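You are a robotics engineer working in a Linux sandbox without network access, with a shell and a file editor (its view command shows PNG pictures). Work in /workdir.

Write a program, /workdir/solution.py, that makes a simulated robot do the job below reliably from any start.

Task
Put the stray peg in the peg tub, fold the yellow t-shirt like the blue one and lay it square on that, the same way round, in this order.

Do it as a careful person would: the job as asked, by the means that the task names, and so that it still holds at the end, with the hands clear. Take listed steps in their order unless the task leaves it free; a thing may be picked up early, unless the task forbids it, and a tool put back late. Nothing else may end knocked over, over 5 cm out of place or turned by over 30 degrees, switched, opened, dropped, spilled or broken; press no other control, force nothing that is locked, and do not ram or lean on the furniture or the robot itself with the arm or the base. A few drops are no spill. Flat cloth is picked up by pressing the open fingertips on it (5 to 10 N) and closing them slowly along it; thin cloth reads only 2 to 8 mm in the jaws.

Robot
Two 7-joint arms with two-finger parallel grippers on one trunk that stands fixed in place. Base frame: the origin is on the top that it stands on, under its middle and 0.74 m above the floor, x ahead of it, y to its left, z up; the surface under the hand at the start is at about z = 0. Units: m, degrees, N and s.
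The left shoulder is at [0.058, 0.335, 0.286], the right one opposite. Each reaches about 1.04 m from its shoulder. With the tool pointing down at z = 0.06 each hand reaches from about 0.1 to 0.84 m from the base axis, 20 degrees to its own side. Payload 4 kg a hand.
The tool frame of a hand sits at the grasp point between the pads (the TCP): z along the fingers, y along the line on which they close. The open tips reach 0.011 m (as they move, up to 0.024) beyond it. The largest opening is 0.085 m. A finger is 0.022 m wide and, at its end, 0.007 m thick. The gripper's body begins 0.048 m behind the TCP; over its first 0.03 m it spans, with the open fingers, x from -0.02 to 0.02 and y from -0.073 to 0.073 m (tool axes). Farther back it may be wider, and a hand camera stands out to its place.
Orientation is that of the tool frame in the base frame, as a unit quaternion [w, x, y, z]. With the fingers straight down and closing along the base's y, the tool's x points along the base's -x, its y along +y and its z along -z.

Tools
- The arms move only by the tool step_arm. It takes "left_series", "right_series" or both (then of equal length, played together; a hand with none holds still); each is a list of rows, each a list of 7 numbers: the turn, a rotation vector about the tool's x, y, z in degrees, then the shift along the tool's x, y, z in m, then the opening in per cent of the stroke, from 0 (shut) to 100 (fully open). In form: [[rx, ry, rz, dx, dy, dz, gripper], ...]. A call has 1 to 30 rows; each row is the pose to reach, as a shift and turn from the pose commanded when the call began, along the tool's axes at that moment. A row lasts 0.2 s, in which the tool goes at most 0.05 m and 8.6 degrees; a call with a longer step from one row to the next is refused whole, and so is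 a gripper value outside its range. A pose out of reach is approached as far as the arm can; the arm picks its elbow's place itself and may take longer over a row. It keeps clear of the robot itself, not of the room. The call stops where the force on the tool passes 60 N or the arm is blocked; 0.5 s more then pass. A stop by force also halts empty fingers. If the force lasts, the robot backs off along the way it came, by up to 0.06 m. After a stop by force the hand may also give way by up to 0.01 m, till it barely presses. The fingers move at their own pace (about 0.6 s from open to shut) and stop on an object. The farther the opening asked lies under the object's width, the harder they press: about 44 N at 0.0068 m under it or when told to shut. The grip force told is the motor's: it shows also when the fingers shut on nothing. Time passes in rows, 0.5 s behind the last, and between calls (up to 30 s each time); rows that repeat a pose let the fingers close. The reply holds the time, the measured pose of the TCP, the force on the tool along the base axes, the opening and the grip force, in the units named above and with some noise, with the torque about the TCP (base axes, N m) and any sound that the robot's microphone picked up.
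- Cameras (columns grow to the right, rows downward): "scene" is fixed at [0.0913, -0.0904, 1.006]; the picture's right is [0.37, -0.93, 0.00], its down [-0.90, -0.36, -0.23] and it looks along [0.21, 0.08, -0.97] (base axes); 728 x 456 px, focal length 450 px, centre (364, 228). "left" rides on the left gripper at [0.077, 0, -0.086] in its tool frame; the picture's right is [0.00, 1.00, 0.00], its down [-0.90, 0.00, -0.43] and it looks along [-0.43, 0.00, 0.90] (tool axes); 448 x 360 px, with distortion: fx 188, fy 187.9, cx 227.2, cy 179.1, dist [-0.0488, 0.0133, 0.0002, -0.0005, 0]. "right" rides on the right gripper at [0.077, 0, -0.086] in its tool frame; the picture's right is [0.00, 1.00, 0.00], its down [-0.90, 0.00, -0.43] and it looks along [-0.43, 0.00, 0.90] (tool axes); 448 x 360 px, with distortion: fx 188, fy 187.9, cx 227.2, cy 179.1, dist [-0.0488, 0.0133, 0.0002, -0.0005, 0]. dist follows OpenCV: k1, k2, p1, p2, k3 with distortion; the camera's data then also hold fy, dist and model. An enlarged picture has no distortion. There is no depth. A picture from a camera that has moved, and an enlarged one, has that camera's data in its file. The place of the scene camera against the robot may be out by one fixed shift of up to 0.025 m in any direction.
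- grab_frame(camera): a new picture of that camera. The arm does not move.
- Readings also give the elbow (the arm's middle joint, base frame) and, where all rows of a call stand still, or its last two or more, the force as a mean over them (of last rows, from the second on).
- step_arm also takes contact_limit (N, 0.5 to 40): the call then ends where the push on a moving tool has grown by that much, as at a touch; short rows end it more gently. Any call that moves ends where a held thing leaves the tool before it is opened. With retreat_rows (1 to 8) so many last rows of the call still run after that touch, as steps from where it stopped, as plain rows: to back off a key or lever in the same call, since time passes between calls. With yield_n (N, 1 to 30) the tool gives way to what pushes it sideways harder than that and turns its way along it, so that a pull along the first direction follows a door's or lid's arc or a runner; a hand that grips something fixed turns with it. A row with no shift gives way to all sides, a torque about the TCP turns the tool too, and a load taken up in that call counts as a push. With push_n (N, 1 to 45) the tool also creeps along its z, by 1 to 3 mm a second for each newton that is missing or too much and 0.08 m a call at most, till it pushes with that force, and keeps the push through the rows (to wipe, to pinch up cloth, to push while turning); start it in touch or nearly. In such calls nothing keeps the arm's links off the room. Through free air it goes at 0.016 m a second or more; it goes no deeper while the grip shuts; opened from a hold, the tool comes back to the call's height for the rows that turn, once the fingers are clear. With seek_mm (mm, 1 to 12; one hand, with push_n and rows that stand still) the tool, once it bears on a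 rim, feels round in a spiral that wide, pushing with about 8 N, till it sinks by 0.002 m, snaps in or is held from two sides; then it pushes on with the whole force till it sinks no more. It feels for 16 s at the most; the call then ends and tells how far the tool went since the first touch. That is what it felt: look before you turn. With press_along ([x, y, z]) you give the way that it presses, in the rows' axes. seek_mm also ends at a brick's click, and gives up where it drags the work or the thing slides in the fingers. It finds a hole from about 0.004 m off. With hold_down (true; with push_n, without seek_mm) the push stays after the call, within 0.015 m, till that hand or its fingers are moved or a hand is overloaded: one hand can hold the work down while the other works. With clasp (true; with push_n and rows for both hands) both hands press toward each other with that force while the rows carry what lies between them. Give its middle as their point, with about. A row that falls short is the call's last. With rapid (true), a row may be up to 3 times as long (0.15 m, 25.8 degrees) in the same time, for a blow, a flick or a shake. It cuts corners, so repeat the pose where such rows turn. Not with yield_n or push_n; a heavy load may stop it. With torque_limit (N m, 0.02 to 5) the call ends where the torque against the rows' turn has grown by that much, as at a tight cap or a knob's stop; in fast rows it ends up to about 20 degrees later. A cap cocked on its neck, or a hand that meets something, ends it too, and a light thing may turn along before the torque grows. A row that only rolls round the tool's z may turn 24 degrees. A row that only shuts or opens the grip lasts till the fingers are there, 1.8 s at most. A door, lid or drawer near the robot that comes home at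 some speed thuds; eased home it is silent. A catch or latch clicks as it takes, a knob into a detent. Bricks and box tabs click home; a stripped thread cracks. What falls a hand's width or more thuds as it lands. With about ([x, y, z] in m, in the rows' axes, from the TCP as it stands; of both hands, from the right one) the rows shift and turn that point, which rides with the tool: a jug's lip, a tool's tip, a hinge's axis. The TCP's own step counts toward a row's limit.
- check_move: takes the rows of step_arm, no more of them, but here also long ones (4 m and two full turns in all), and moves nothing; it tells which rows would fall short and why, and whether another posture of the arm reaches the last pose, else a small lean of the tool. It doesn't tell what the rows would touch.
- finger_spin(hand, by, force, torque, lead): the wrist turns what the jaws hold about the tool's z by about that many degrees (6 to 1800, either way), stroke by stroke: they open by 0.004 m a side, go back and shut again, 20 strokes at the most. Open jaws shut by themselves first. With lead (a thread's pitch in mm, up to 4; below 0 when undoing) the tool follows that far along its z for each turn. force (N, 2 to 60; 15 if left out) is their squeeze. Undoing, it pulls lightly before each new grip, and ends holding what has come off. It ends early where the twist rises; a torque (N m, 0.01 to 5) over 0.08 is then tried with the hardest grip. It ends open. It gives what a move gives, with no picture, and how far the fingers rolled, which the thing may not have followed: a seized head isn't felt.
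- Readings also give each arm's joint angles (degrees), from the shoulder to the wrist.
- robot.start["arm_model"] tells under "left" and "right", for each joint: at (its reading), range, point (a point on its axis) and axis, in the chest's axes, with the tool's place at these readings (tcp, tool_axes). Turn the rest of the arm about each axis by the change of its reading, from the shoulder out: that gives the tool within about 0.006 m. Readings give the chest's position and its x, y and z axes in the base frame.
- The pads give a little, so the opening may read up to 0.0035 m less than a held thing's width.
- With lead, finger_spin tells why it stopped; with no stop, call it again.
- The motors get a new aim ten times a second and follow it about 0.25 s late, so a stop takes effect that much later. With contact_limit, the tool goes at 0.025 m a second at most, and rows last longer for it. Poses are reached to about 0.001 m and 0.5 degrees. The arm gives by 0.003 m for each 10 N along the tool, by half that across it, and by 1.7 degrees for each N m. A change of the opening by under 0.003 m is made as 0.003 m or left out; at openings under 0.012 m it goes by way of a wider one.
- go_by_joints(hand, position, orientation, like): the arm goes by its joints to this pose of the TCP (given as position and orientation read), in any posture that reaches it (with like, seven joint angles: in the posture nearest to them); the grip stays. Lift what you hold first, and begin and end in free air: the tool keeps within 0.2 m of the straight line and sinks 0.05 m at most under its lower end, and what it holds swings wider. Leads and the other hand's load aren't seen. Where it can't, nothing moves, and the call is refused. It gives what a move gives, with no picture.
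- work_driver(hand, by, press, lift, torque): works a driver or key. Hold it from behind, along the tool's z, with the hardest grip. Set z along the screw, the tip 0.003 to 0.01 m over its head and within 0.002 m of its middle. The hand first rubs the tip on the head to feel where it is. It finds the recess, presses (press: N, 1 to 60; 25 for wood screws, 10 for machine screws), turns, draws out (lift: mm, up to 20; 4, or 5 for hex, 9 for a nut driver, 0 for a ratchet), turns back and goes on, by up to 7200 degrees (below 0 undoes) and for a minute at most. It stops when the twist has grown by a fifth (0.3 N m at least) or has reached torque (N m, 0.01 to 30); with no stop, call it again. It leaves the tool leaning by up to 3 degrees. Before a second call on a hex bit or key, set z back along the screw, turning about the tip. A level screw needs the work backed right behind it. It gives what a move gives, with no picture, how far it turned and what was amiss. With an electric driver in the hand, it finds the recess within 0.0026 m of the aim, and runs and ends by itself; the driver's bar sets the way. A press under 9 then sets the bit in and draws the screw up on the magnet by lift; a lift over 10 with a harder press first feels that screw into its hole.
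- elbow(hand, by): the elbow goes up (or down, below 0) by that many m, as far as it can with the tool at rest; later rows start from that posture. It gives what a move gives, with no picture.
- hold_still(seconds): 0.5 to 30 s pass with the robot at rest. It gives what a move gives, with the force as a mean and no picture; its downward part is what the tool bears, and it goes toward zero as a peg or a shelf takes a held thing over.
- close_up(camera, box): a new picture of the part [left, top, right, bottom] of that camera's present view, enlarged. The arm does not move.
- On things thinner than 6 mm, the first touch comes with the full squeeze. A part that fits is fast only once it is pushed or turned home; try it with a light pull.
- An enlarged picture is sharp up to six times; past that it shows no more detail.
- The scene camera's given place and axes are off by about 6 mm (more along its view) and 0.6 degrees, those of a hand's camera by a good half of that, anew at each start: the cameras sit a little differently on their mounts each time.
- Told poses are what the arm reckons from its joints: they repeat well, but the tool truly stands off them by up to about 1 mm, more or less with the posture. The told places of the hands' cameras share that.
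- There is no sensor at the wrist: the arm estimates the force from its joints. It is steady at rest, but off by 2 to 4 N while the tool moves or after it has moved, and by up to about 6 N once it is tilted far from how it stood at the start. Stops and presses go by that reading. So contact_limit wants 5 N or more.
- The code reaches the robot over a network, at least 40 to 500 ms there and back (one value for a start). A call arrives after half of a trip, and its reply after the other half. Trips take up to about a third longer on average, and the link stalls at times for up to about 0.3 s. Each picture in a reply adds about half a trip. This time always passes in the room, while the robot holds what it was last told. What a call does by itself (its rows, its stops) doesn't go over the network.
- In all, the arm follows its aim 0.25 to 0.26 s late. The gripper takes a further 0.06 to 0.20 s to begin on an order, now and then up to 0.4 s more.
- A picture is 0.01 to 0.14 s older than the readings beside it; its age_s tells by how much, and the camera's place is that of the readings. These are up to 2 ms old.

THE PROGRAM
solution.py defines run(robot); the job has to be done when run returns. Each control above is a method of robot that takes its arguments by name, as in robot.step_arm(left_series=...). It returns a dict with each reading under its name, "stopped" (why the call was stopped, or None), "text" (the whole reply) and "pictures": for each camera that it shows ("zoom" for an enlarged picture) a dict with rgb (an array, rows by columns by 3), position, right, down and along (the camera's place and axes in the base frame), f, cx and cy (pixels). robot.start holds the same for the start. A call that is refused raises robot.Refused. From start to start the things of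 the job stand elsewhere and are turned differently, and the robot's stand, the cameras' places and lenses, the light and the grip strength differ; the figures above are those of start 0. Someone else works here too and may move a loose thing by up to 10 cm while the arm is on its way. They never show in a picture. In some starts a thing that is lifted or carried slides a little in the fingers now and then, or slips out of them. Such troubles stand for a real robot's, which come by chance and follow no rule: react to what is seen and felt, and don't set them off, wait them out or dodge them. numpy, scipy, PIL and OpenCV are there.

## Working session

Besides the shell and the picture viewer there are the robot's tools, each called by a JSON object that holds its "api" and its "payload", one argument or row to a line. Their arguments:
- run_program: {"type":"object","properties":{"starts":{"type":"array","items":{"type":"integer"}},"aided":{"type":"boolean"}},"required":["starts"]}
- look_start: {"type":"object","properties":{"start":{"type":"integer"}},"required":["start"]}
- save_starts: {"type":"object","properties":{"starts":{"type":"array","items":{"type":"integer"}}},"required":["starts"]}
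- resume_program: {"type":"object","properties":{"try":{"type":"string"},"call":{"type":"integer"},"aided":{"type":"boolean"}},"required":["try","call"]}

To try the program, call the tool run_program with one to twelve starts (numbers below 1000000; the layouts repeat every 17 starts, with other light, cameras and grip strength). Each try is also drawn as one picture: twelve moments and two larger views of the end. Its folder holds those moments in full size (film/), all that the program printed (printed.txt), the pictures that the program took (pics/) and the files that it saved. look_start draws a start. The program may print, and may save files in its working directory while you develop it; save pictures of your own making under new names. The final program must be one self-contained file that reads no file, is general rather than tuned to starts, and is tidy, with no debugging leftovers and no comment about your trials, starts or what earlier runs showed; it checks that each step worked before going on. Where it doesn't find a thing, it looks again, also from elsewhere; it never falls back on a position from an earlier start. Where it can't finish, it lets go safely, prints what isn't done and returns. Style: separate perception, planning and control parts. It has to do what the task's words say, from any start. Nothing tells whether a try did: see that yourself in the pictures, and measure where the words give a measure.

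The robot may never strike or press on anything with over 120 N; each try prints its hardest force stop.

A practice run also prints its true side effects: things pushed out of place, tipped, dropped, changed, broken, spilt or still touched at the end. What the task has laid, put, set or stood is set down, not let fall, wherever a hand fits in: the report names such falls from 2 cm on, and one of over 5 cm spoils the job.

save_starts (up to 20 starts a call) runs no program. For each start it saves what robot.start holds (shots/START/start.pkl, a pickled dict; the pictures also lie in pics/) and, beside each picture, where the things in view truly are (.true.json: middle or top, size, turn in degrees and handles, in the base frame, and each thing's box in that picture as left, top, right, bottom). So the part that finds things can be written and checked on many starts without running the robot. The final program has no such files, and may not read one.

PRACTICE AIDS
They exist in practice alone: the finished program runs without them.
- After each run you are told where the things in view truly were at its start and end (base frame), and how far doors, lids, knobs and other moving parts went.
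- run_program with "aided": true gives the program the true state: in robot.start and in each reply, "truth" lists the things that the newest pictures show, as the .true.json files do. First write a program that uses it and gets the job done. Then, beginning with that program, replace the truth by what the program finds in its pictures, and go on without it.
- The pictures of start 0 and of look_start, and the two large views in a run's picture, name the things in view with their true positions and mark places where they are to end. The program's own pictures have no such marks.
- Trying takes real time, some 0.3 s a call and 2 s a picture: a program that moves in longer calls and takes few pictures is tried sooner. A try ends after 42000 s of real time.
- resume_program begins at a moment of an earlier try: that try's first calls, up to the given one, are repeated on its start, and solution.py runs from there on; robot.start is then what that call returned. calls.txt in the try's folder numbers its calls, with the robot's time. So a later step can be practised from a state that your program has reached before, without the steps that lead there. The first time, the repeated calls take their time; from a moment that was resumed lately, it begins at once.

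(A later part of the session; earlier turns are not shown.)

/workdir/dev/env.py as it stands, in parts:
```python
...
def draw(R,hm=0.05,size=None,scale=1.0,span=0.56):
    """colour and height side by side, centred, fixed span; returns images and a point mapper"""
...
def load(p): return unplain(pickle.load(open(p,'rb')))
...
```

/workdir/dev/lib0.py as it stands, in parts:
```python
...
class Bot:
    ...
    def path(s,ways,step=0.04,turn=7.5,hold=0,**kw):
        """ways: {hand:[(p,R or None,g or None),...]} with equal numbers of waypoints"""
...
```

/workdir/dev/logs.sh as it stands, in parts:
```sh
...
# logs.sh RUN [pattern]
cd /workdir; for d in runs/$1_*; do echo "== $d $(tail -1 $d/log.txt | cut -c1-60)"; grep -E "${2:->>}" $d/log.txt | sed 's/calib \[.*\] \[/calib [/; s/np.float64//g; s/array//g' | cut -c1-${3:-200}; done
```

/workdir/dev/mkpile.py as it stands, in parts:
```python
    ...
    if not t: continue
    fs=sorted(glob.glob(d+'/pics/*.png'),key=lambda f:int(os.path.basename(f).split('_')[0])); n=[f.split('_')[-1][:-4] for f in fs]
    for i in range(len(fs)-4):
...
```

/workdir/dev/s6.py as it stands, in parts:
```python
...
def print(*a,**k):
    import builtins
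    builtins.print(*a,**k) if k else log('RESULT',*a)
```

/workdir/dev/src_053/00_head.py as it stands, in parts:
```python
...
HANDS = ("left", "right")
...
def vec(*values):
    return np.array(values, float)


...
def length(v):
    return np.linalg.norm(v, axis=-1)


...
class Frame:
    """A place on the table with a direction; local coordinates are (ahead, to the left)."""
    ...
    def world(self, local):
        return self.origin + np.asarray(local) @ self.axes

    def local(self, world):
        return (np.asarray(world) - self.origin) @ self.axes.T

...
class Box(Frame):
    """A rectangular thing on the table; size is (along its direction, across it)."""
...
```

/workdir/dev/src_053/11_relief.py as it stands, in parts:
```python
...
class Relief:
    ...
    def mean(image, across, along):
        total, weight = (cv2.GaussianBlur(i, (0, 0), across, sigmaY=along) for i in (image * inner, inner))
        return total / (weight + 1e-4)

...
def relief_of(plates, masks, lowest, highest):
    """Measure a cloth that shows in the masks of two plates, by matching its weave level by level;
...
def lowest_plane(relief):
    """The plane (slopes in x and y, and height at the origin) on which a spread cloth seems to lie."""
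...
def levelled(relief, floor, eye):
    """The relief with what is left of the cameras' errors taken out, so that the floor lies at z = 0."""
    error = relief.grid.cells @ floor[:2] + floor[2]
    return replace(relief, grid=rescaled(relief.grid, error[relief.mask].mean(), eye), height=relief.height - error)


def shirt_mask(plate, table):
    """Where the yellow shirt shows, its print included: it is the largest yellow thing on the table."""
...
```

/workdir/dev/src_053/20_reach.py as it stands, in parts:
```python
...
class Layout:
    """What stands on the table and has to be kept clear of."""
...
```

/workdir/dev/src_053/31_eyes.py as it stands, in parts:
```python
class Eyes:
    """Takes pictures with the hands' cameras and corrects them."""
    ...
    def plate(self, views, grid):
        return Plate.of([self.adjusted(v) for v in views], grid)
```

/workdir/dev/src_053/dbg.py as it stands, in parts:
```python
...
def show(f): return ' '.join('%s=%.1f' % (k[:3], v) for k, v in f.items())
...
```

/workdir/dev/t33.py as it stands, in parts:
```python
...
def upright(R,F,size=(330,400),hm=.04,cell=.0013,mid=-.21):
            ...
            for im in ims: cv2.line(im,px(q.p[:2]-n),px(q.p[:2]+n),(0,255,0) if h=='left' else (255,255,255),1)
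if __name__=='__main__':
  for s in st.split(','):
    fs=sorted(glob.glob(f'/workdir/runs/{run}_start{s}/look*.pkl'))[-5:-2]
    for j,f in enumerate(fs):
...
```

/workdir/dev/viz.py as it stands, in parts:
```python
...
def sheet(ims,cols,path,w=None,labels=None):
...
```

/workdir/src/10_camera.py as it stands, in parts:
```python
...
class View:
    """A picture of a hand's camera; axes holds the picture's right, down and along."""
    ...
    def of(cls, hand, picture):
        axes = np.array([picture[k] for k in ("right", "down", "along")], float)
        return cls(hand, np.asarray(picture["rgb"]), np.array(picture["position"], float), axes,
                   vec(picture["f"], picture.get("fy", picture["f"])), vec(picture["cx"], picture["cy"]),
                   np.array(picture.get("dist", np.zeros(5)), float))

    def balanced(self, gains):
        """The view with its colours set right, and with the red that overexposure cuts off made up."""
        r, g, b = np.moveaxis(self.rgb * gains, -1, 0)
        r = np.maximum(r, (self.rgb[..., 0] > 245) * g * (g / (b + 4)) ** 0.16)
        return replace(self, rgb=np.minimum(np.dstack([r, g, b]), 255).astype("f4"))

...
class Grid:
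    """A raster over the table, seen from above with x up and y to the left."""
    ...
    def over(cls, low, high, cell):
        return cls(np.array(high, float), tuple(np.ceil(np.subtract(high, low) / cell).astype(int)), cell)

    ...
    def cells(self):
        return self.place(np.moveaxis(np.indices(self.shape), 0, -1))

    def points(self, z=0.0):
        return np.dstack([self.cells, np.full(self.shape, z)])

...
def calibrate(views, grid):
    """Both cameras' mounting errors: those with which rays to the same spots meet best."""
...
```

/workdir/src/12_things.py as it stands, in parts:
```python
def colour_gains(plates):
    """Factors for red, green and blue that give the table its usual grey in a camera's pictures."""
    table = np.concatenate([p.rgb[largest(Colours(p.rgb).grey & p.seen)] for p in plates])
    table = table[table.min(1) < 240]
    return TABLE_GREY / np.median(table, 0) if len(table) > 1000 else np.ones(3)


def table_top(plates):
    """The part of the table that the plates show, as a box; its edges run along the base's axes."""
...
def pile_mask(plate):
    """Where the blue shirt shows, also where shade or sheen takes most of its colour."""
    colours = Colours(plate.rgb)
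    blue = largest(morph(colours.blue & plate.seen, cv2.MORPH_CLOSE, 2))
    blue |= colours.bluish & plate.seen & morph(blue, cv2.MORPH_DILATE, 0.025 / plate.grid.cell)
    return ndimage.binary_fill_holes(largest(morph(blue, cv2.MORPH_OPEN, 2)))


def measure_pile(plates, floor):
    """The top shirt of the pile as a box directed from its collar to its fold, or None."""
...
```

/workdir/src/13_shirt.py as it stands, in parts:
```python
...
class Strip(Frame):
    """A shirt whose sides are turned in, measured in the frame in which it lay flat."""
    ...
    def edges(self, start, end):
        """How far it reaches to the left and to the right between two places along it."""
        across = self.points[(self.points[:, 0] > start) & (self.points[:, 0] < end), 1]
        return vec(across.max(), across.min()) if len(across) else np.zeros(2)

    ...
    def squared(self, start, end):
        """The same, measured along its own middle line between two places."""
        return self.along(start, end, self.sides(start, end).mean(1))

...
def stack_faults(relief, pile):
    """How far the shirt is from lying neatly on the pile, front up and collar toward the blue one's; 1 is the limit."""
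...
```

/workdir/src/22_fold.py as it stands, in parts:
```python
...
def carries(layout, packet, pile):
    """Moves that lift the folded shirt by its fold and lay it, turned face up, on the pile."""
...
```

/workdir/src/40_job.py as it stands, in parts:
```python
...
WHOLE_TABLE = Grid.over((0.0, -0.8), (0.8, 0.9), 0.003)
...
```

{"api": "run_program", "payload": {
  "starts": [306,307,308,309,310,311,312,313,314,315,316,317]
}}

```text
start 306: the program ran to its end; ended at 331 s after 167 calls; force stops 0; side effects: none; picture: runs/054_start306/film.png
truly, at the start (base frame, m): stray peg middle [0.174, -0.028, 0.005], turned 8.0 degrees; peg tub top [0.484, -0.132, 0.004], turned 73.0 degrees; yellow t-shirt middle [0.357, 0.124, 0.022], its own corners (two of the hem, then the upper outer ends) [[0.407, 0.113, 0.005], [0.387, 0.111, 0.002], [0.341, 0.191, 0.001], [0.409, 0.021, 0.001]], the middle of its top edge [0.296, 0.1, 0.002], 23% lying open; peg tub middle [0.484, -0.132, 0.02], turned 73.0 degrees; folded blue t-shirt middle [0.257, 0.454, 0.031], turned 88.0 degrees; folded green t-shirt middle [0.258, 0.465, 0.01], turned 86.0 degrees
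truly, at the end (base frame, m): stray peg middle [0.484, -0.134, 0.009], turned 73.0 degrees; peg tub top [0.484, -0.132, 0.004], turned 73.0 degrees; yellow t-shirt middle [0.27, 0.461, 0.056], its own corners (two of the hem, then the upper outer ends) [[0.175, 0.403, 0.043], [0.21, 0.513, 0.046], [0.215, 0.419, 0.064], [0.226, 0.492, 0.051]], the middle of its top edge [0.15, 0.473, 0.043], 29% lying open
Done: the peg is in the tub and the yellow t-shirt lies folded on the blue one.

start 307: the program ran to its end; ended at 352 s after 169 calls; force stops 0; side effects: none; picture: runs/054_start307/film.png
truly, at the start (base frame, m): stray peg middle [0.318, -0.033, 0.005], turned -45.0 degrees; peg tub top [0.473, -0.133, 0.004], turned 80.0 degrees; yellow t-shirt middle [0.33, 0.151, 0.022], its own corners (two of the hem, then the upper outer ends) [[0.383, 0.151, 0.005], [0.363, 0.145, 0.002], [0.3, 0.211, 0.001], [0.406, 0.063, 0.001]], the middle of its top edge [0.278, 0.112, 0.002], 23% lying open; peg tub middle [0.473, -0.133, 0.02], turned 80.0 degrees; folded blue t-shirt middle [0.307, 0.48, 0.031], turned 62.0 degrees; folded green t-shirt middle [0.314, 0.482, 0.01], turned 60.0 degrees
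truly, at the end (base frame, m): stray peg middle [0.473, -0.13, 0.009], turned -101.0 degrees; peg tub top [0.473, -0.133, 0.004], turned 80.0 degrees; yellow t-shirt middle [0.317, 0.478, 0.056], its own corners (two of the hem, then the upper outer ends) [[0.226, 0.46, 0.044], [0.268, 0.54, 0.048], [0.254, 0.475, 0.067], [0.271, 0.536, 0.052]], the middle of its top edge [0.213, 0.538, 0.043], 30% lying open
Done: the peg is in the tub and the yellow t-shirt lies folded on the blue one.

start 308: the program ran to its end; ended at 429 s after 250 calls; force stops 0; side effects: none; picture: runs/054_start308/film.png
truly, at the start (base frame, m): stray peg middle [0.154, -0.113, 0.005], turned -50.0 degrees; peg tub top [0.451, -0.191, 0.004], turned 109.0 degrees; yellow t-shirt middle [0.387, 0.17, 0.022], its own corners (two of the hem, then the upper outer ends) [[0.439, 0.171, 0.005], [0.419, 0.164, 0.002], [0.356, 0.231, 0.001], [0.461, 0.083, 0.001]], the middle of its top edge [0.334, 0.132, 0.002], 22% lying open; peg tub middle [0.451, -0.191, 0.02], turned 109.0 degrees; folded blue t-shirt middle [0.283, 0.395, 0.031], turned 105.0 degrees; folded green t-shirt middle [0.281, 0.397, 0.01], turned 102.0 degrees
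truly, at the end (base frame, m): stray peg middle [0.449, -0.187, 0.009], turned -71.0 degrees; peg tub top [0.451, -0.191, 0.004], turned 109.0 degrees; yellow t-shirt middle [0.292, 0.4, 0.054], its own corners (two of the hem, then the upper outer ends) [[0.235, 0.338, 0.048], [0.211, 0.443, 0.054], [0.227, 0.384, 0.06], [0.235, 0.413, 0.047]], the middle of its top edge [0.171, 0.365, 0.042], 31% lying open
Done: the peg is in the tub and the yellow t-shirt lies folded on the blue one.

start 309: the program ran to its end; ended at 322 s after 197 calls; force stops 0; side effects: none; picture: runs/054_start309/film.png
truly, at the start (base frame, m): stray peg middle [0.191, -0.005, 0.005], turned -140.0 degrees; peg tub top [0.424, -0.143, 0.004], turned 62.0 degrees; yellow t-shirt middle [0.331, 0.186, 0.022], its own corners (two of the hem, then the upper outer ends) [[0.381, 0.199, 0.005], [0.364, 0.188, 0.002], [0.286, 0.238, 0.001], [0.425, 0.119, 0.001]], the middle of its top edge [0.289, 0.136, 0.002], 23% lying open; peg tub middle [0.424, -0.143, 0.02], turned 62.0 degrees; folded blue t-shirt middle [0.363, 0.488, 0.031], turned 84.0 degrees; folded green t-shirt middle [0.366, 0.501, 0.01], turned 82.0 degrees
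truly, at the end (base frame, m): stray peg middle [0.428, -0.14, 0.009], turned -118.0 degrees; peg tub top [0.424, -0.143, 0.004], turned 62.0 degrees; yellow t-shirt middle [0.385, 0.489, 0.058], its own corners (two of the hem, then the upper outer ends) [[0.321, 0.449, 0.047], [0.316, 0.518, 0.047], [0.327, 0.451, 0.065], [0.348, 0.517, 0.057]], the middle of its top edge [0.266, 0.51, 0.043], 28% lying open
Done: the peg is in the tub and the yellow t-shirt lies folded on the blue one.

start 310: the program ran to its end; ended at 398 s after 226 calls; force stops 0; side effects: none; picture: runs/054_start310/film.png
truly, at the start (base frame, m): stray peg middle [0.272, -0.082, 0.005], turned 164.0 degrees; peg tub top [0.491, -0.126, 0.004], turned 93.0 degrees; yellow t-shirt middle [0.312, 0.137, 0.022], its own corners (two of the hem, then the upper outer ends) [[0.364, 0.137, 0.005], [0.344, 0.131, 0.002], [0.283, 0.199, 0.001], [0.385, 0.048, 0.001]], the middle of its top edge [0.258, 0.1, 0.002], 23% lying open; peg tub middle [0.491, -0.126, 0.02], turned 93.0 degrees; folded blue t-shirt middle [0.266, 0.519, 0.031], turned 69.0 degrees; folded green t-shirt middle [0.271, 0.522, 0.01], turned 66.0 degrees
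truly, at the end (base frame, m): stray peg middle [0.493, -0.132, 0.009], turned 93.0 degrees; peg tub top [0.491, -0.126, 0.004], turned 93.0 degrees; yellow t-shirt middle [0.285, 0.514, 0.058], its own corners (two of the hem, then the upper outer ends) [[0.183, 0.502, 0.043], [0.248, 0.59, 0.043], [0.231, 0.522, 0.068], [0.252, 0.548, 0.05]], the middle of its top edge [0.176, 0.554, 0.043], 28% lying open
Done: the peg is in the tub and the yellow t-shirt lies folded on the blue one.

start 311: the program ran to its end; ended at 443 s after 197 calls; force stops 0; side effects: none; picture: runs/054_start311/film.png
truly, at the start (base frame, m): stray peg middle [0.254, -0.136, 0.005], turned -48.0 degrees; peg tub top [0.477, -0.192, 0.004], turned 79.0 degrees; yellow t-shirt middle [0.481, 0.109, 0.022], its own corners (two of the hem, then the upper outer ends) [[0.532, 0.1, 0.005], [0.512, 0.097, 0.002], [0.462, 0.174, 0.001], [0.54, 0.009, 0.001]], the middle of its top edge [0.422, 0.08, 0.002], 23% lying open; peg tub middle [0.477, -0.192, 0.02], turned 79.0 degrees
truly, at the end (base frame, m): stray peg middle [0.479, -0.191, 0.009], turned -101.0 degrees; peg tub top [0.477, -0.192, 0.004], turned 79.0 degrees; yellow t-shirt middle [0.46, 0.499, 0.057], its own corners (two of the hem, then the upper outer ends) [[0.363, 0.493, 0.049], [0.405, 0.57, 0.043], [0.402, 0.51, 0.057], [0.417, 0.503, 0.047]], the middle of its top edge [0.343, 0.535, 0.043], 29% lying open
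Done: the peg is in the tub and the yellow t-shirt lies folded on the blue one.

start 312: the program ran to its end; ended at 277 s after 157 calls; force stops 0; side effects: none; picture: runs/054_start312/film.png
truly, at the start (base frame, m): stray peg middle [0.223, -0.012, 0.005], turned 88.0 degrees; peg tub top [0.451, -0.142, 0.004], turned 42.0 degrees; yellow t-shirt middle [0.434, 0.157, 0.022], its own corners (two of the hem, then the upper outer ends) [[0.48, 0.182, 0.005], [0.465, 0.167, 0.002], [0.379, 0.197, 0.001], [0.541, 0.114, 0.001]], the middle of its top edge [0.405, 0.098, 0.002], 23% lying open; peg tub middle [0.451, -0.142, 0.02], turned 42.0 degrees; folded blue t-shirt middle [0.37, 0.526, 0.031], turned 102.0 degrees; folded green t-shirt middle [0.368, 0.528, 0.01], turned 100.0 degrees
truly, at the end (base frame, m): stray peg middle [0.449, -0.142, 0.009], turned 43.0 degrees; peg tub top [0.451, -0.142, 0.004], turned 42.0 degrees; yellow t-shirt middle [0.388, 0.534, 0.058], its own corners (two of the hem, then the upper outer ends) [[0.328, 0.466, 0.043], [0.312, 0.55, 0.048], [0.329, 0.495, 0.059], [0.317, 0.546, 0.059]], the middle of its top edge [0.267, 0.514, 0.043], 28% lying open
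Done: the peg is in the tub and the yellow t-shirt lies folded on the blue one.

start 313: the program ran to its end; ended at 271 s after 154 calls; force stops 0; side effects: none; picture: runs/054_start313/film.png
truly, at the start (base frame, m): stray peg middle [0.114, -0.088, 0.005], turned -159.0 degrees; peg tub top [0.327, -0.102, 0.004], turned 55.0 degrees; yellow t-shirt middle [0.331, 0.202, 0.022], its own corners (two of the hem, then the upper outer ends) [[0.382, 0.216, 0.005], [0.364, 0.204, 0.002], [0.286, 0.253, 0.001], [0.427, 0.137, 0.001]], the middle of its top edge [0.291, 0.151, 0.002], 23% lying open; peg tub middle [0.327, -0.102, 0.02], turned 55.0 degrees; folded blue t-shirt middle [0.313, 0.511, 0.031], turned 87.0 degrees; folded green t-shirt middle [0.314, 0.523, 0.01], turned 84.0 degrees
truly, at the end (base frame, m): stray peg middle [0.329, -0.098, 0.009], turned -126.0 degrees; peg tub top [0.327, -0.102, 0.004], turned 55.0 degrees; yellow t-shirt middle [0.332, 0.513, 0.055], its own corners (two of the hem, then the upper outer ends) [[0.252, 0.48, 0.046], [0.261, 0.576, 0.046], [0.283, 0.46, 0.063], [0.316, 0.514, 0.046]], the middle of its top edge [0.211, 0.529, 0.043], 29% lying open
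Done: the peg is in the tub and the yellow t-shirt lies folded on the blue one.

start 314: the program ran to its end; ended at 273 s after 157 calls; force stops 0; side effects: none; picture: runs/054_start314/film.png
truly, at the start (base frame, m): stray peg middle [0.335, -0.024, 0.005], turned 78.0 degrees; peg tub top [0.469, -0.197, 0.004], turned 91.0 degrees; yellow t-shirt middle [0.465, 0.144, 0.022], its own corners (two of the hem, then the upper outer ends) [[0.512, 0.167, 0.005], [0.497, 0.152, 0.002], [0.412, 0.186, 0.001], [0.57, 0.097, 0.001]], the middle of its top edge [0.434, 0.087, 0.002], 23% lying open; peg tub middle [0.469, -0.197, 0.02], turned 91.0 degrees; folded blue t-shirt middle [0.4, 0.362, 0.031], turned 84.0 degrees; folded green t-shirt middle [0.403, 0.376, 0.01], turned 81.0 degrees
truly, at the end (base frame, m): stray peg middle [0.468, -0.2, 0.009], turned 90.0 degrees; peg tub top [0.469, -0.197, 0.004], turned 91.0 degrees; yellow t-shirt middle [0.407, 0.357, 0.056], its own corners (two of the hem, then the upper outer ends) [[0.325, 0.341, 0.047], [0.349, 0.408, 0.05], [0.351, 0.335, 0.063], [0.346, 0.367, 0.063]], the middle of its top edge [0.281, 0.38, 0.041], 30% lying open
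Done: the peg is in the tub and the yellow t-shirt lies folded on the blue one.

start 315: the program ran to its end; ended at 305 s after 156 calls; force stops 0; side effects: none; picture: runs/054_start315/film.png
truly, at the start (base frame, m): stray peg middle [0.228, -0.028, 0.005], turned 23.0 degrees; peg tub top [0.472, -0.08, 0.004], turned 55.0 degrees; yellow t-shirt middle [0.365, 0.178, 0.022], its own corners (two of the hem, then the upper outer ends) [[0.417, 0.178, 0.005], [0.397, 0.172, 0.002], [0.336, 0.24, 0.001], [0.438, 0.089, 0.001]], the middle of its top edge [0.311, 0.141, 0.002], 23% lying open; peg tub middle [0.472, -0.08, 0.02], turned 55.0 degrees
truly, at the end (base frame, m): stray peg middle [0.471, -0.083, 0.009], turned 55.0 degrees; peg tub top [0.472, -0.08, 0.004], turned 55.0 degrees; yellow t-shirt middle [0.323, 0.525, 0.055], its own corners (two of the hem, then the upper outer ends) [[0.249, 0.497, 0.047], [0.271, 0.6, 0.048], [0.259, 0.493, 0.064], [0.279, 0.553, 0.048]], the middle of its top edge [0.206, 0.579, 0.042], 30% lying open
Done: the peg is in the tub and the yellow t-shirt lies folded on the blue one.

start 316: the program ran to its end; ended at 294 s after 156 calls; force stops 0; side effects: none; picture: runs/054_start316/film.png
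truly, at the start (base frame, m): stray peg middle [0.327, -0.015, 0.005], turned 157.0 degrees; peg tub top [0.473, -0.218, 0.004], turned 59.0 degrees; yellow t-shirt middle [0.465, 0.177, 0.022], its own corners (two of the hem, then the upper outer ends) [[0.515, 0.192, 0.005], [0.498, 0.18, 0.002], [0.419, 0.227, 0.001], [0.562, 0.114, 0.001]], the middle of its top edge [0.425, 0.125, 0.002], 23% lying open; peg tub middle [0.473, -0.218, 0.02], turned 59.0 degrees; folded blue t-shirt middle [0.316, 0.416, 0.031], turned 84.0 degrees; folded green t-shirt middle [0.318, 0.43, 0.01], turned 81.0 degrees
truly, at the end (base frame, m): stray peg middle [0.473, -0.213, 0.009], turned -121.0 degrees; peg tub top [0.473, -0.218, 0.004], turned 59.0 degrees; yellow t-shirt middle [0.328, 0.42, 0.056], its own corners (two of the hem, then the upper outer ends) [[0.254, 0.394, 0.049], [0.274, 0.478, 0.055], [0.269, 0.394, 0.066], [0.301, 0.455, 0.057]], the middle of its top edge [0.214, 0.44, 0.043], 29% lying open
Done: the peg is in the tub and the yellow t-shirt lies folded on the blue one.

start 317: the program ran to its end; ended at 574 s after 271 calls; force stops 0; side effects: none; picture: runs/054_start317/film.png
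truly, at the start (base frame, m): stray peg middle [0.104, -0.005, 0.005], turned -100.0 degrees; peg tub top [0.346, -0.098, 0.004], turned -102.0 degrees; yellow t-shirt middle [0.315, 0.165, 0.022], its own corners (two of the hem, then the upper outer ends) [[0.367, 0.159, 0.005], [0.347, 0.155, 0.002], [0.292, 0.229, 0.001], [0.381, 0.069, 0.001]], the middle of its top edge [0.259, 0.132, 0.002], 23% lying open; peg tub middle [0.346, -0.098, 0.02], turned -102.0 degrees; folded blue t-shirt middle [0.324, 0.46, 0.031], turned 118.0 degrees
truly, at the end (base frame, m): stray peg middle [0.349, -0.089, 0.009], turned -104.0 degrees; peg tub top [0.346, -0.098, 0.004], turned -102.0 degrees; yellow t-shirt middle [0.327, 0.473, 0.056], its own corners (two of the hem, then the upper outer ends) [[0.291, 0.392, 0.046], [0.223, 0.461, 0.058], [0.267, 0.412, 0.047], [0.279, 0.477, 0.051]], the middle of its top edge [0.241, 0.398, 0.043], 29% lying open
Done: the peg is in the tub and the yellow t-shirt lies folded on the blue one.
```

```bash
cd /workdir; cp solution.py dev/final_054.py; ls runs/054_start306 runs/054_start306/film; ls runs/054_start306/pics | grep png | tr '\n' ' ' | cut -c1-400; echo; cat runs/054_start306/pics/$(ls runs/054_start306/pics | grep zoom.json | head -1); echo; head -14 runs/054_start306/calls.txt | cut -c1-150; tail -14 runs/054_start306/calls.txt | cut -c1-150; cat dev/t68.py
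```

```text
runs/054_start306:
calls.txt
film
film.png
pics
printed.txt
solution.py

runs/054_start306/film:
00_0s.png
01_21s.png
02_46s.png
03_63s.png
04_83s.png
05_102s.png
06_130s.png
07_157s.png
08_184s.png
09_229s.png
10_288s.png
11_331s.png
000_left.png 000_right.png 000_scene.png 003_left.png 004_right.png 005_zoom.png 006_zoom.png 012_left.png 013_right.png 014_zoom.png 015_zoom.png 018_left.png 019_right.png 021_left.png 022_right.png 023_zoom.png 024_zoom.png 027_right.png 035_right.png 038_left.png 040_right.png 041_zoom.png 042_zoom.png 045_right.png 050_right.png 055_right.png 059_left.png 060_right.png 061_zoom.png 062_zoom.p

{"position": [0.4002, 0.2145, 0.5052], "right": [-1.0, -0.0001, -0.0024], "down": [-0.0011, 0.9024, 0.431], "along": [0.0022, 0.431, -0.9024], "f": 591.4, "cx": 161.8, "cy": 587.2, "age_s": 0.024}
1 1.2 s hold_still
2 3.7 s step_arm
3 4.0 s grab_frame
4 4.4 s grab_frame
5 5.0 s close_up
6 5.5 s close_up
7 8.7 s step_arm
8 10.9 s go_by_joints
9 13.8 s go_by_joints
10 14.1 s grab_frame
11 14.5 s grab_frame
12 15.1 s close_up
13 15.7 s close_up
14 21.4 s step_arm
154 313.8 s step_arm
155 315.9 s step_arm
156 319.4 s step_arm
157 320.8 s go_by_joints
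158 322.5 s go_by_joints
159 322.8 s grab_frame
160 323.2 s grab_frame
161 324.0 s close_up
162 324.4 s close_up
163 325.1 s grab_frame
164 325.5 s grab_frame
165 327.9 s step_arm
166 328.2 s grab_frame
167 330.5 s step_arm
"""all finals of a run"""
from t33 import *
import re
VERB[0]=False
ims=[]
for run in sys.argv[1:]:
 for D in sorted(glob.glob(f'/workdir/runs/{run}_*')):
  for part in open(D+'/log.txt').read().split('LOOK ')[1:]:
    if 'FINAL' not in part: continue
    d=load(D+'/look%02d.pkl'%int(part.split()[0])); R=d['relief']
    t=d['truth'].get('folded blue t-shirt'); F=Frame(vec(*t['centre'][:2]),t['yaw']-90) if t else d['layout'].pile
    a,b,px=upright(R,F,size=(240,280),mid=0,hm=.06,cell=.0011)
    cv2.polylines(a,[np.array([px(F.world((x*.1145,y*.0945))) for x,y in((1,1),(1,-1),(-1,-1),(-1,1))])],True,(255,255,255),1)
    cv2.putText(a,D.split('start')[1],(4,16),0,.55,(255,255,255),1); ims.append(a)
ims+=[ims[0]*0]*(-len(ims)%6)
cv2.imwrite('/workdir/pics/a.png',np.vstack([np.hstack(ims[i:i+6]) for i in range(0,len(ims),6)]))
```

View /workdir/runs/054_start317/film.png

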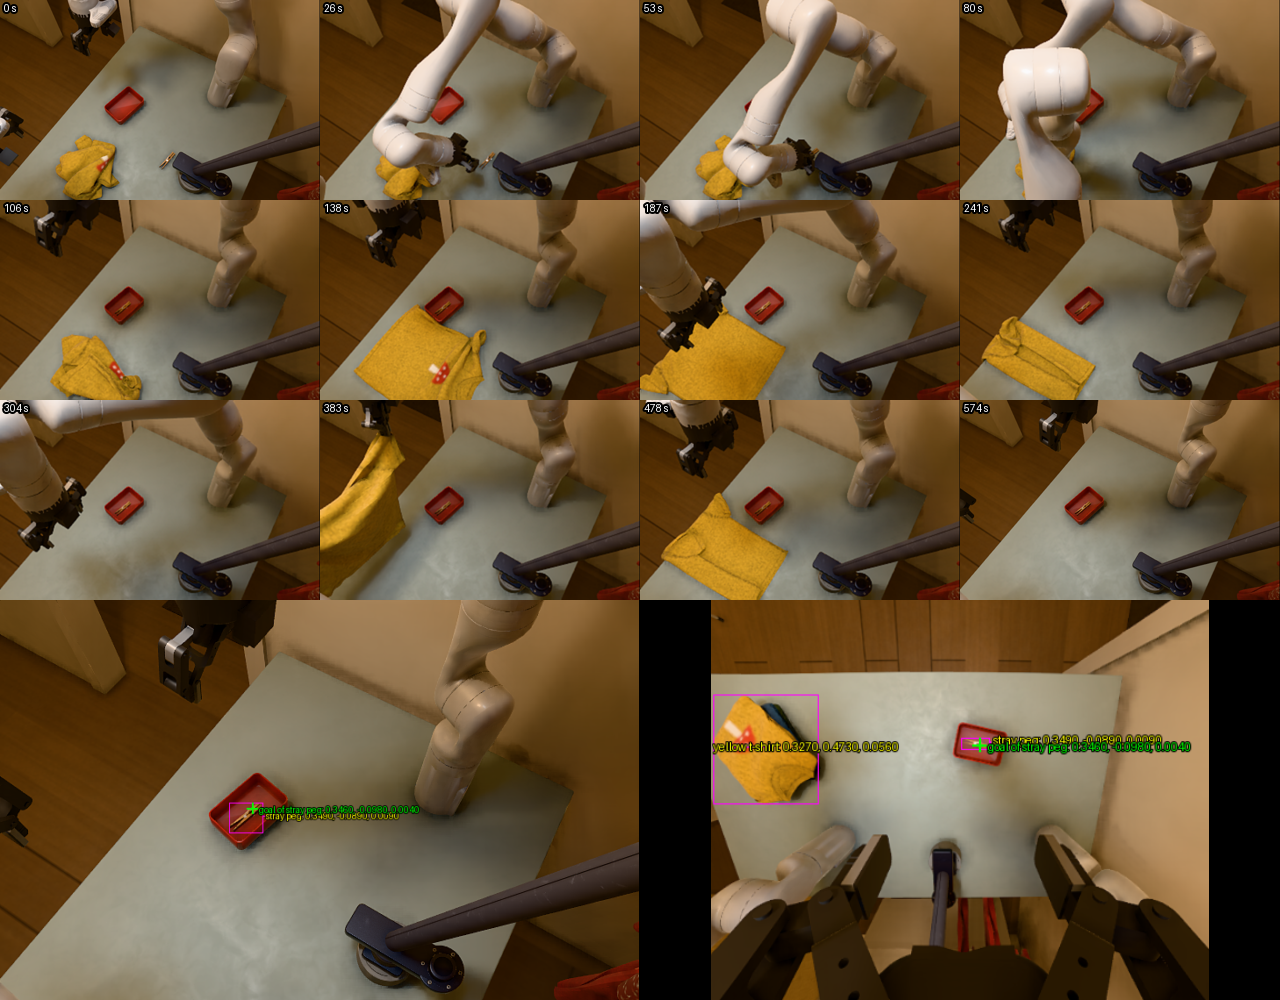

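```bash
cd /workdir/dev; cat > verify.py <<'EOF'
"""verify.py RUN[:starts]: measure the end states of an unaided run from its pictures, against the true pile"""
from t33 import *
VERB[0]=False
PILES={}
for f in glob.glob('/workdir/shots/*/pics/*.true.json'):
    j=json.load(open(f)); j=j if isinstance(j,list) else next(v for v in j.values() if isinstance(v,list))
    for t in j:
        if t.get('name')=='folded blue t-shirt' and 'centre' in t: PILES[int(f.split('/')[3])%17]=t
for D in glob.glob('/workdir/runs/05[13]_*'):
    k=int(D.split('start')[1])%17
    if k not in PILES:
        t=pickle.load(open(sorted(glob.glob(D+'/look*.pkl'))[-1],'rb'))['truth'].get('folded blue t-shirt')
        if t: PILES[k]=t
def pics(D):
    out=[]
    for f in sorted(glob.glob(D+'/pics/*.png'),key=lambda f:(int(os.path.basename(f).split('_')[0]),f)):
        kind=f[:-4].split('_')[-1]
        if kind=='scene': continue
        j=json.load(open(f[:-4]+'.json')); hand=kind
        if kind=='zoom': hand=min([o for o in out if o[0]!='zoom'][-2:],key=lambda o:length(vec(*o[2]['position'])-j['position']))[1]
        out.append((kind,hand,j,f))
    return out
def view(o): return View.of(o[1],{**o[2],'rgb':cv2.imread(o[3])[...,::-1]})
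def groups(P):
    G=[]
    for k in range(len(P)-2):
        if [o[0] for o in P[k:k+3]]==['left','right','zoom']: G.append((P[k:k+2],list(itertools.takewhile(lambda o:o[0]=='zoom',P[k+2:]))))
    return G
def setup(D):
    P=pics(D); G=groups(P); eyes=Eyes(None)
    views=[view(o) for o in G[0][0]+G[1][0]+P[:2]]; close=[view(o) for o in G[0][1]+G[1][1]]
    eyes.gains={h:colour_gains([eyes.plate([v],WHOLE_TABLE) for v in views if v.hand==h]) for h in HANDS}
    eyes.mounting=calibrate([v.balanced(eyes.gains[v.hand]) for v in views+close],Grid.over((0.1,-0.35),(0.66,0.65),0.0015))
    return G,eyes,table_top([eyes.plate([v],WHOLE_TABLE) for v in views])
def area(g,eyes,table): return np.logical_and(*[shirt_mask(eyes.plate([view(o)],WHOLE_TABLE),table) for o in g[0]]).sum()*9e-6
def look(g,eyes,table,lowest):
    m=np.logical_or(*[shirt_mask(eyes.plate([view(o)],WHOLE_TABLE),table) for o in g[0]]); pl=WHOLE_TABLE.cells[m]
    grid=Grid.over(pl.min(0)-.03,pl.max(0)+.03,.00125)
    plates=[eyes.plate([view(o) for o in g[0]+g[1] if o[1]==h],grid) for h in HANDS]
    return relief_of(plates,[shirt_mask(p,table) for p in plates],lowest,max(.105,lowest+.07)),(plates[0].eye+plates[1].eye)/2
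if __name__=='__main__':
    run,_,st=sys.argv[1].partition(':'); ims=[]
    for D in [f'/workdir/runs/{run}_start{s}' for s in st.split(',')] if st else sorted(glob.glob(f'/workdir/runs/{run}_*')):
        s=int(D.split('start')[1]); G,eyes,table=setup(D); t=PILES[s%17]
        F=Box(vec(*t['centre'][:2]),t['yaw']-90,vec(.229,.189),.042)
        areas=[area(g,eyes,table) for g in G]
        floor=lowest_plane(look([g for g,a in zip(G,areas) if a>.088][-1],eyes,table,-.015)[0])
        R,eye=look(G[-1],eyes,table,.044); R=levelled(R,floor,eye); S=Strip.of(R,F); f=stack_faults(R,F)
        e=np.r_[S.extent,S.edges(-1,1)]-(-.1145,.1145,.0945,-.0945)
        print(s,'edges mm',(e*1000).round().astype(int),'size',((e[1]-e[0])*1000).round(),((e[2]-e[3])*1000).round(),show(f),'|',' '.join('%d'%(a*100) for a in areas[2:]))
        a,b,px=upright(R,F,size=(240,280),mid=0,hm=.06,cell=.0011)
        cv2.polylines(a,[np.array([px(F.world((x*.1145,y*.0945))) for x,y in((1,1),(1,-1),(-1,-1),(-1,1))])],True,(255,255,255),1)
        cv2.putText(a,str(s),(4,16),0,.55,(255,255,255),1); ims.append(a)
    ims+=[ims[0]*0]*(-len(ims)%6)
    cv2.imwrite('/workdir/pics/a.png',np.vstack([np.hstack(ims[i:i+6]) for i in range(0,len(ims),6)]))
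EOF
time python3 verify.py 054
```

```text
306 edges mm [-2  7 14  2] size 9.0 12.0 len=0.3 wid=0.0 sid=0.5 squ=0.2 edg=0.5 wid=0.3 tur=0.2 col=0.2 smo=0.6 | 2 2 2 9 9 14 12 10 7 3 2 4
307 edges mm [-4  5 13 -6] size 9.0 20.0 len=0.3 wid=0.0 sid=0.7 squ=0.2 edg=0.5 wid=0.7 tur=0.0 col=0.0 smo=0.5 | 2 2 6 8 10 14 12 10 7 3 2 4
308 edges mm [ -8   5   7 -10] size 12.0 17.0 len=0.3 wid=0.0 sid=0.6 squ=0.2 edg=0.4 wid=0.5 tur=0.4 col=0.1 smo=0.5 | 3 2 7 9 10 13 10 14 10 13 10 13 12 10 7 3 2 4
309 edges mm [ 4 10  5 -6] size 6.0 10.0 len=0.0 wid=0.2 sid=0.4 squ=0.3 edg=0.6 wid=0.1 tur=0.5 col=0.4 smo=0.7 | 3 3 3 2 8 9 14 10 14 13 10 7 3 3 3
310 edges mm [14  9  9 -6] size -5.0 15.0 len=0.1 wid=0.1 sid=0.5 squ=0.3 edg=0.6 wid=0.4 tur=0.2 col=0.6 smo=0.7 | 2 2 9 8 9 13 13 10 13 12 10 7 3 3 3 3 4
311 edges mm [-1  6  9  0] size 6.0 9.0 len=0.3 wid=0.3 sid=0.6 squ=0.1 edg=0.3 wid=0.3 tur=0.0 col=0.6 smo=0.7 | 2 2 2 10 8 9 13 9 13 13 10 7 3 3 4
312 edges mm [-1  8  1  4] size 8.0 -3.0 len=0.3 wid=0.5 sid=0.4 squ=0.1 edg=0.7 wid=0.3 tur=0.3 col=0.0 smo=0.7 | 2 2 6 8 9 14 14 10 7 3 3 3
313 edges mm [0 8 4 3] size 8.0 1.0 len=0.3 wid=0.3 sid=0.4 squ=0.2 edg=0.5 wid=0.1 tur=0.1 col=0.1 smo=0.6 | 3 2 8 9 9 13 12 9 6 3 3 3
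314 edges mm [-13   0   8  -6] size 13.0 14.0 len=0.3 wid=0.2 sid=0.3 squ=0.3 edg=0.5 wid=0.4 tur=0.3 col=0.1 smo=0.6 | 2 2 7 9 10 13 12 9 6 3 3 4
315 edges mm [-5 10 10 -4] size 15.0 14.0 len=0.6 wid=0.0 sid=0.5 squ=0.3 edg=0.4 wid=0.4 tur=0.1 col=0.3 smo=0.5 | 3 3 2 10 9 14 13 10 7 3 3 4
316 edges mm [ 5  3 14  6] size -2.0 9.0 len=0.1 wid=0.1 sid=0.4 squ=0.3 edg=0.5 wid=0.2 tur=0.2 col=0.1 smo=0.6 | 2 2 7 10 9 14 12 11 7 3 2 4
317 edges mm [ -8  13  10 -10] size 21.0 20.0 len=0.6 wid=0.1 sid=0.7 squ=0.4 edg=0.9 wid=0.6 tur=0.6 col=0.2 smo=0.6 | 2 2 2 4 12 11 11 8 6 3 3 4 4 5 12 9 12 12 9 6 3 3 4
real	1m8.779s
user	1m10.901s
sys	0m1.485s
```

View /workdir/pics/a.png

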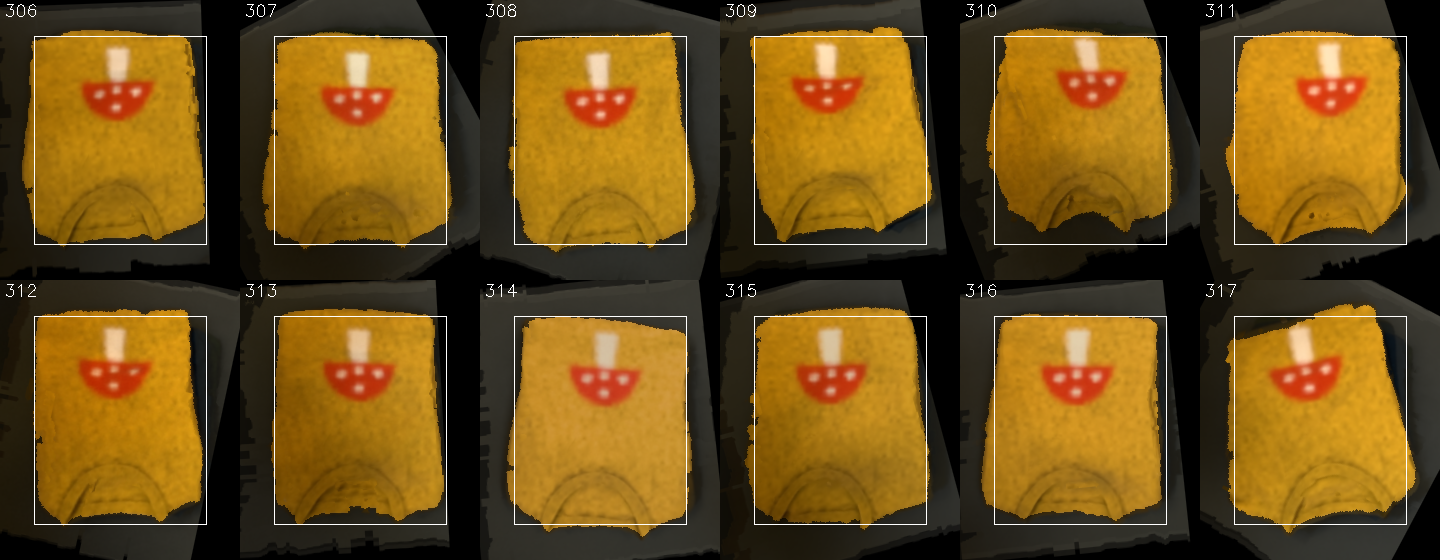

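```bash
cd /workdir/dev; cat > t72.py <<'EOF'
"""t72.py RUN:start k k k : reliefs of looks of an unaided run"""
from verify import *
run,s=sys.argv[1].split(':'); G,eyes,table=setup(f'/workdir/runs/{run}_start{s}'); G=G[2:]; A=[];B=[]
for k in map(int,sys.argv[2:]):
    R,eye=look(G[k],eyes,table,0.); a,b,px=draw(R,size=270,hm=.09 if R.points[:,1].mean()>.33 else .05,span=.5 if R.area>.05 else .34); A.append(a);B.append(b); print(k,G[k][0][0][3][-13:])
sheet(A+B,len(A),'/workdir/pics/a.png',labels=sys.argv[2:]+['']*len(A))
EOF
python3 t72.py 054:317 8 9 11 19 20 22; sed -n '225,271p' ../runs/054_start317/calls.txt | tr '\n' ';'
```

```text
8 /141_left.png
9 /156_left.png
11 /175_left.png
19 /274_left.png
20 /288_left.png
22 /307_left.png
225 477.6 s check_move;226 478.0 s check_move;227 481.0 s step_arm;228 483.7 s step_arm;229 486.6 s step_arm;230 489.1 s step_arm;231 490.1 s step_arm;232 492.8 s step_arm;233 493.2 s grab_frame;234 493.7 s grab_frame;235 494.6 s close_up;236 495.1 s close_up;237 495.7 s close_up;238 504.2 s check_move;239 508.0 s step_arm;240 511.2 s step_arm;241 517.5 s step_arm;242 520.5 s step_arm;243 521.7 s step_arm;244 525.2 s step_arm;245 529.1 s step_arm;246 529.4 s grab_frame;247 530.0 s grab_frame;248 530.8 s close_up;249 531.4 s close_up;250 533.6 s step_arm;251 533.9 s grab_frame;252 534.5 s grab_frame;253 535.3 s close_up;254 535.9 s close_up;255 538.2 s check_move;256 542.5 s step_arm;257 545.2 s step_arm;258 552.8 s step_arm;259 555.5 s step_arm;260 559.1 s step_arm;261 560.9 s step_arm;262 564.4 s step_arm;263 564.7 s grab_frame;264 565.3 s grab_frame;265 566.1 s close_up;266 566.7 s close_up;267 567.5 s grab_frame;268 568.2 s grab_frame;269 570.9 s step_arm;270 571.3 s grab_frame;271 573.8 s step_arm;
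```

View /workdir/pics/a.png

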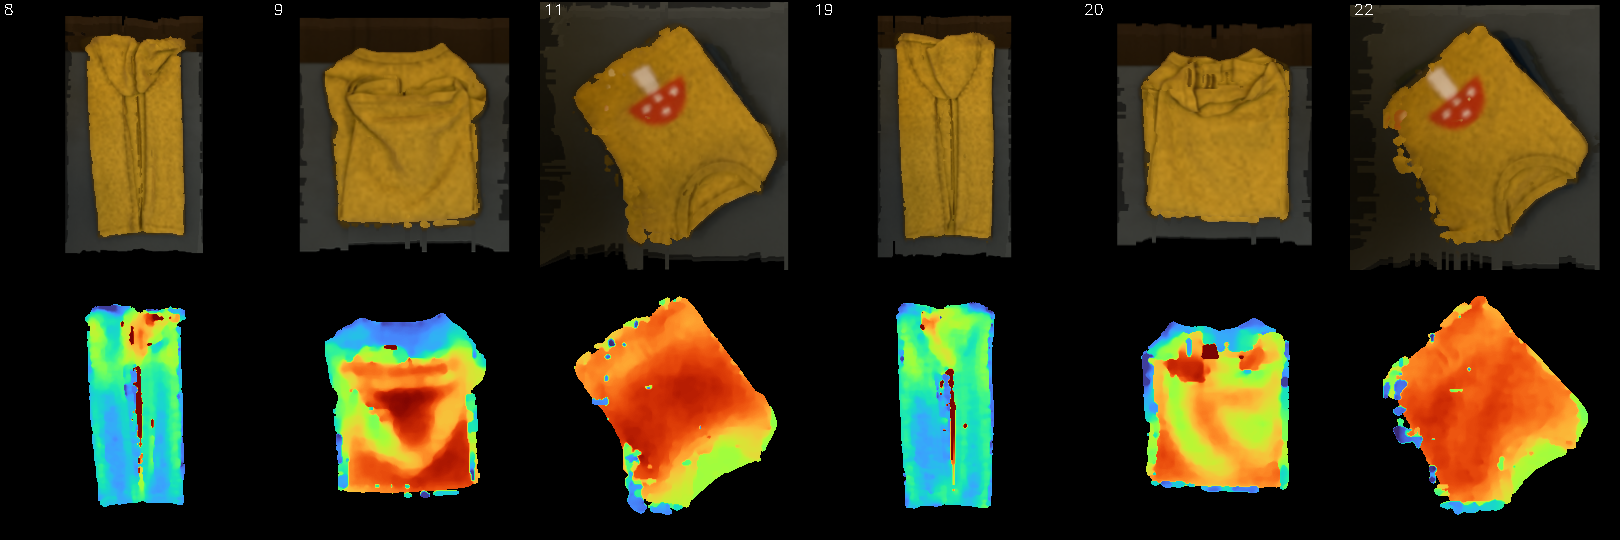

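```bash
cd /workdir/dev; cat > t73.py <<'EOF'
from verify import *
G,eyes,table=setup('/workdir/runs/054_start317'); G=G[2:]; print(PILES[11]['centre'],PILES[11]['yaw']-90)
floor=lowest_plane(look(G[18],eyes,table,-.015)[0]); ims=[]
for k in (6,10,17,21):
    g=G[k]; middle=vec(.324,.46); grid=Grid.over(middle-.22,middle+.22,.00125)
    plates=[eyes.plate([view(o) for o in g[0]+g[1] if o[1]==h],grid) for h in HANDS]
    pile=measure_pile(plates,floor); print(k,pile)
    if k in(10,21):
        for p in plates:
            im=bgr(np.clip(p.rgb*2,0,255).astype('u1')); c,_=cv2.findContours(pile_mask(p).astype('u1'),0,1); cv2.drawContours(im,c,-1,(255,255,255),1); ims.append(im)
        R,eye=look(G[k-1],eyes,table,.004); R=levelled(R,floor,eye)
        P=Strip.of(R,Frame(vec(R.points[:,0].max(),R.points[:,1].mean()),0)).squared(-.21,-.05)
        L=Layout(table,Box(vec(.346,-.098),78,vec(.133,.093),.04),pile); m=carries(L,P,pile)[0]; print(m.cost,P.angle,P.extent)
        for q in [m.pinches]+m.path: print('  ',{h:(pile.local(q[h].p[:2]).round(3).tolist(),round(q[h].p[2],3),round(q[h].side),q[h].lean.round().tolist()) for h in HANDS})
sheet(ims,4,'/workdir/pics/a.png')
EOF
python3 t73.py | sed 's/np.float64//g'
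```

```text
Traceback (most recent call last):
  File "/workdir/dev/t73.py", line 1, in <module>
    from verify import *
  File "/workdir/dev/verify.py", line 2, in <module>
    from t33 import *
  File "/workdir/dev/t33.py", line 3, in <module>
    run,_,st=sys.argv[1].partition(':'); ims=[];labs=[]
             ~~~~~~~~^^^
IndexError: list index out of range
```

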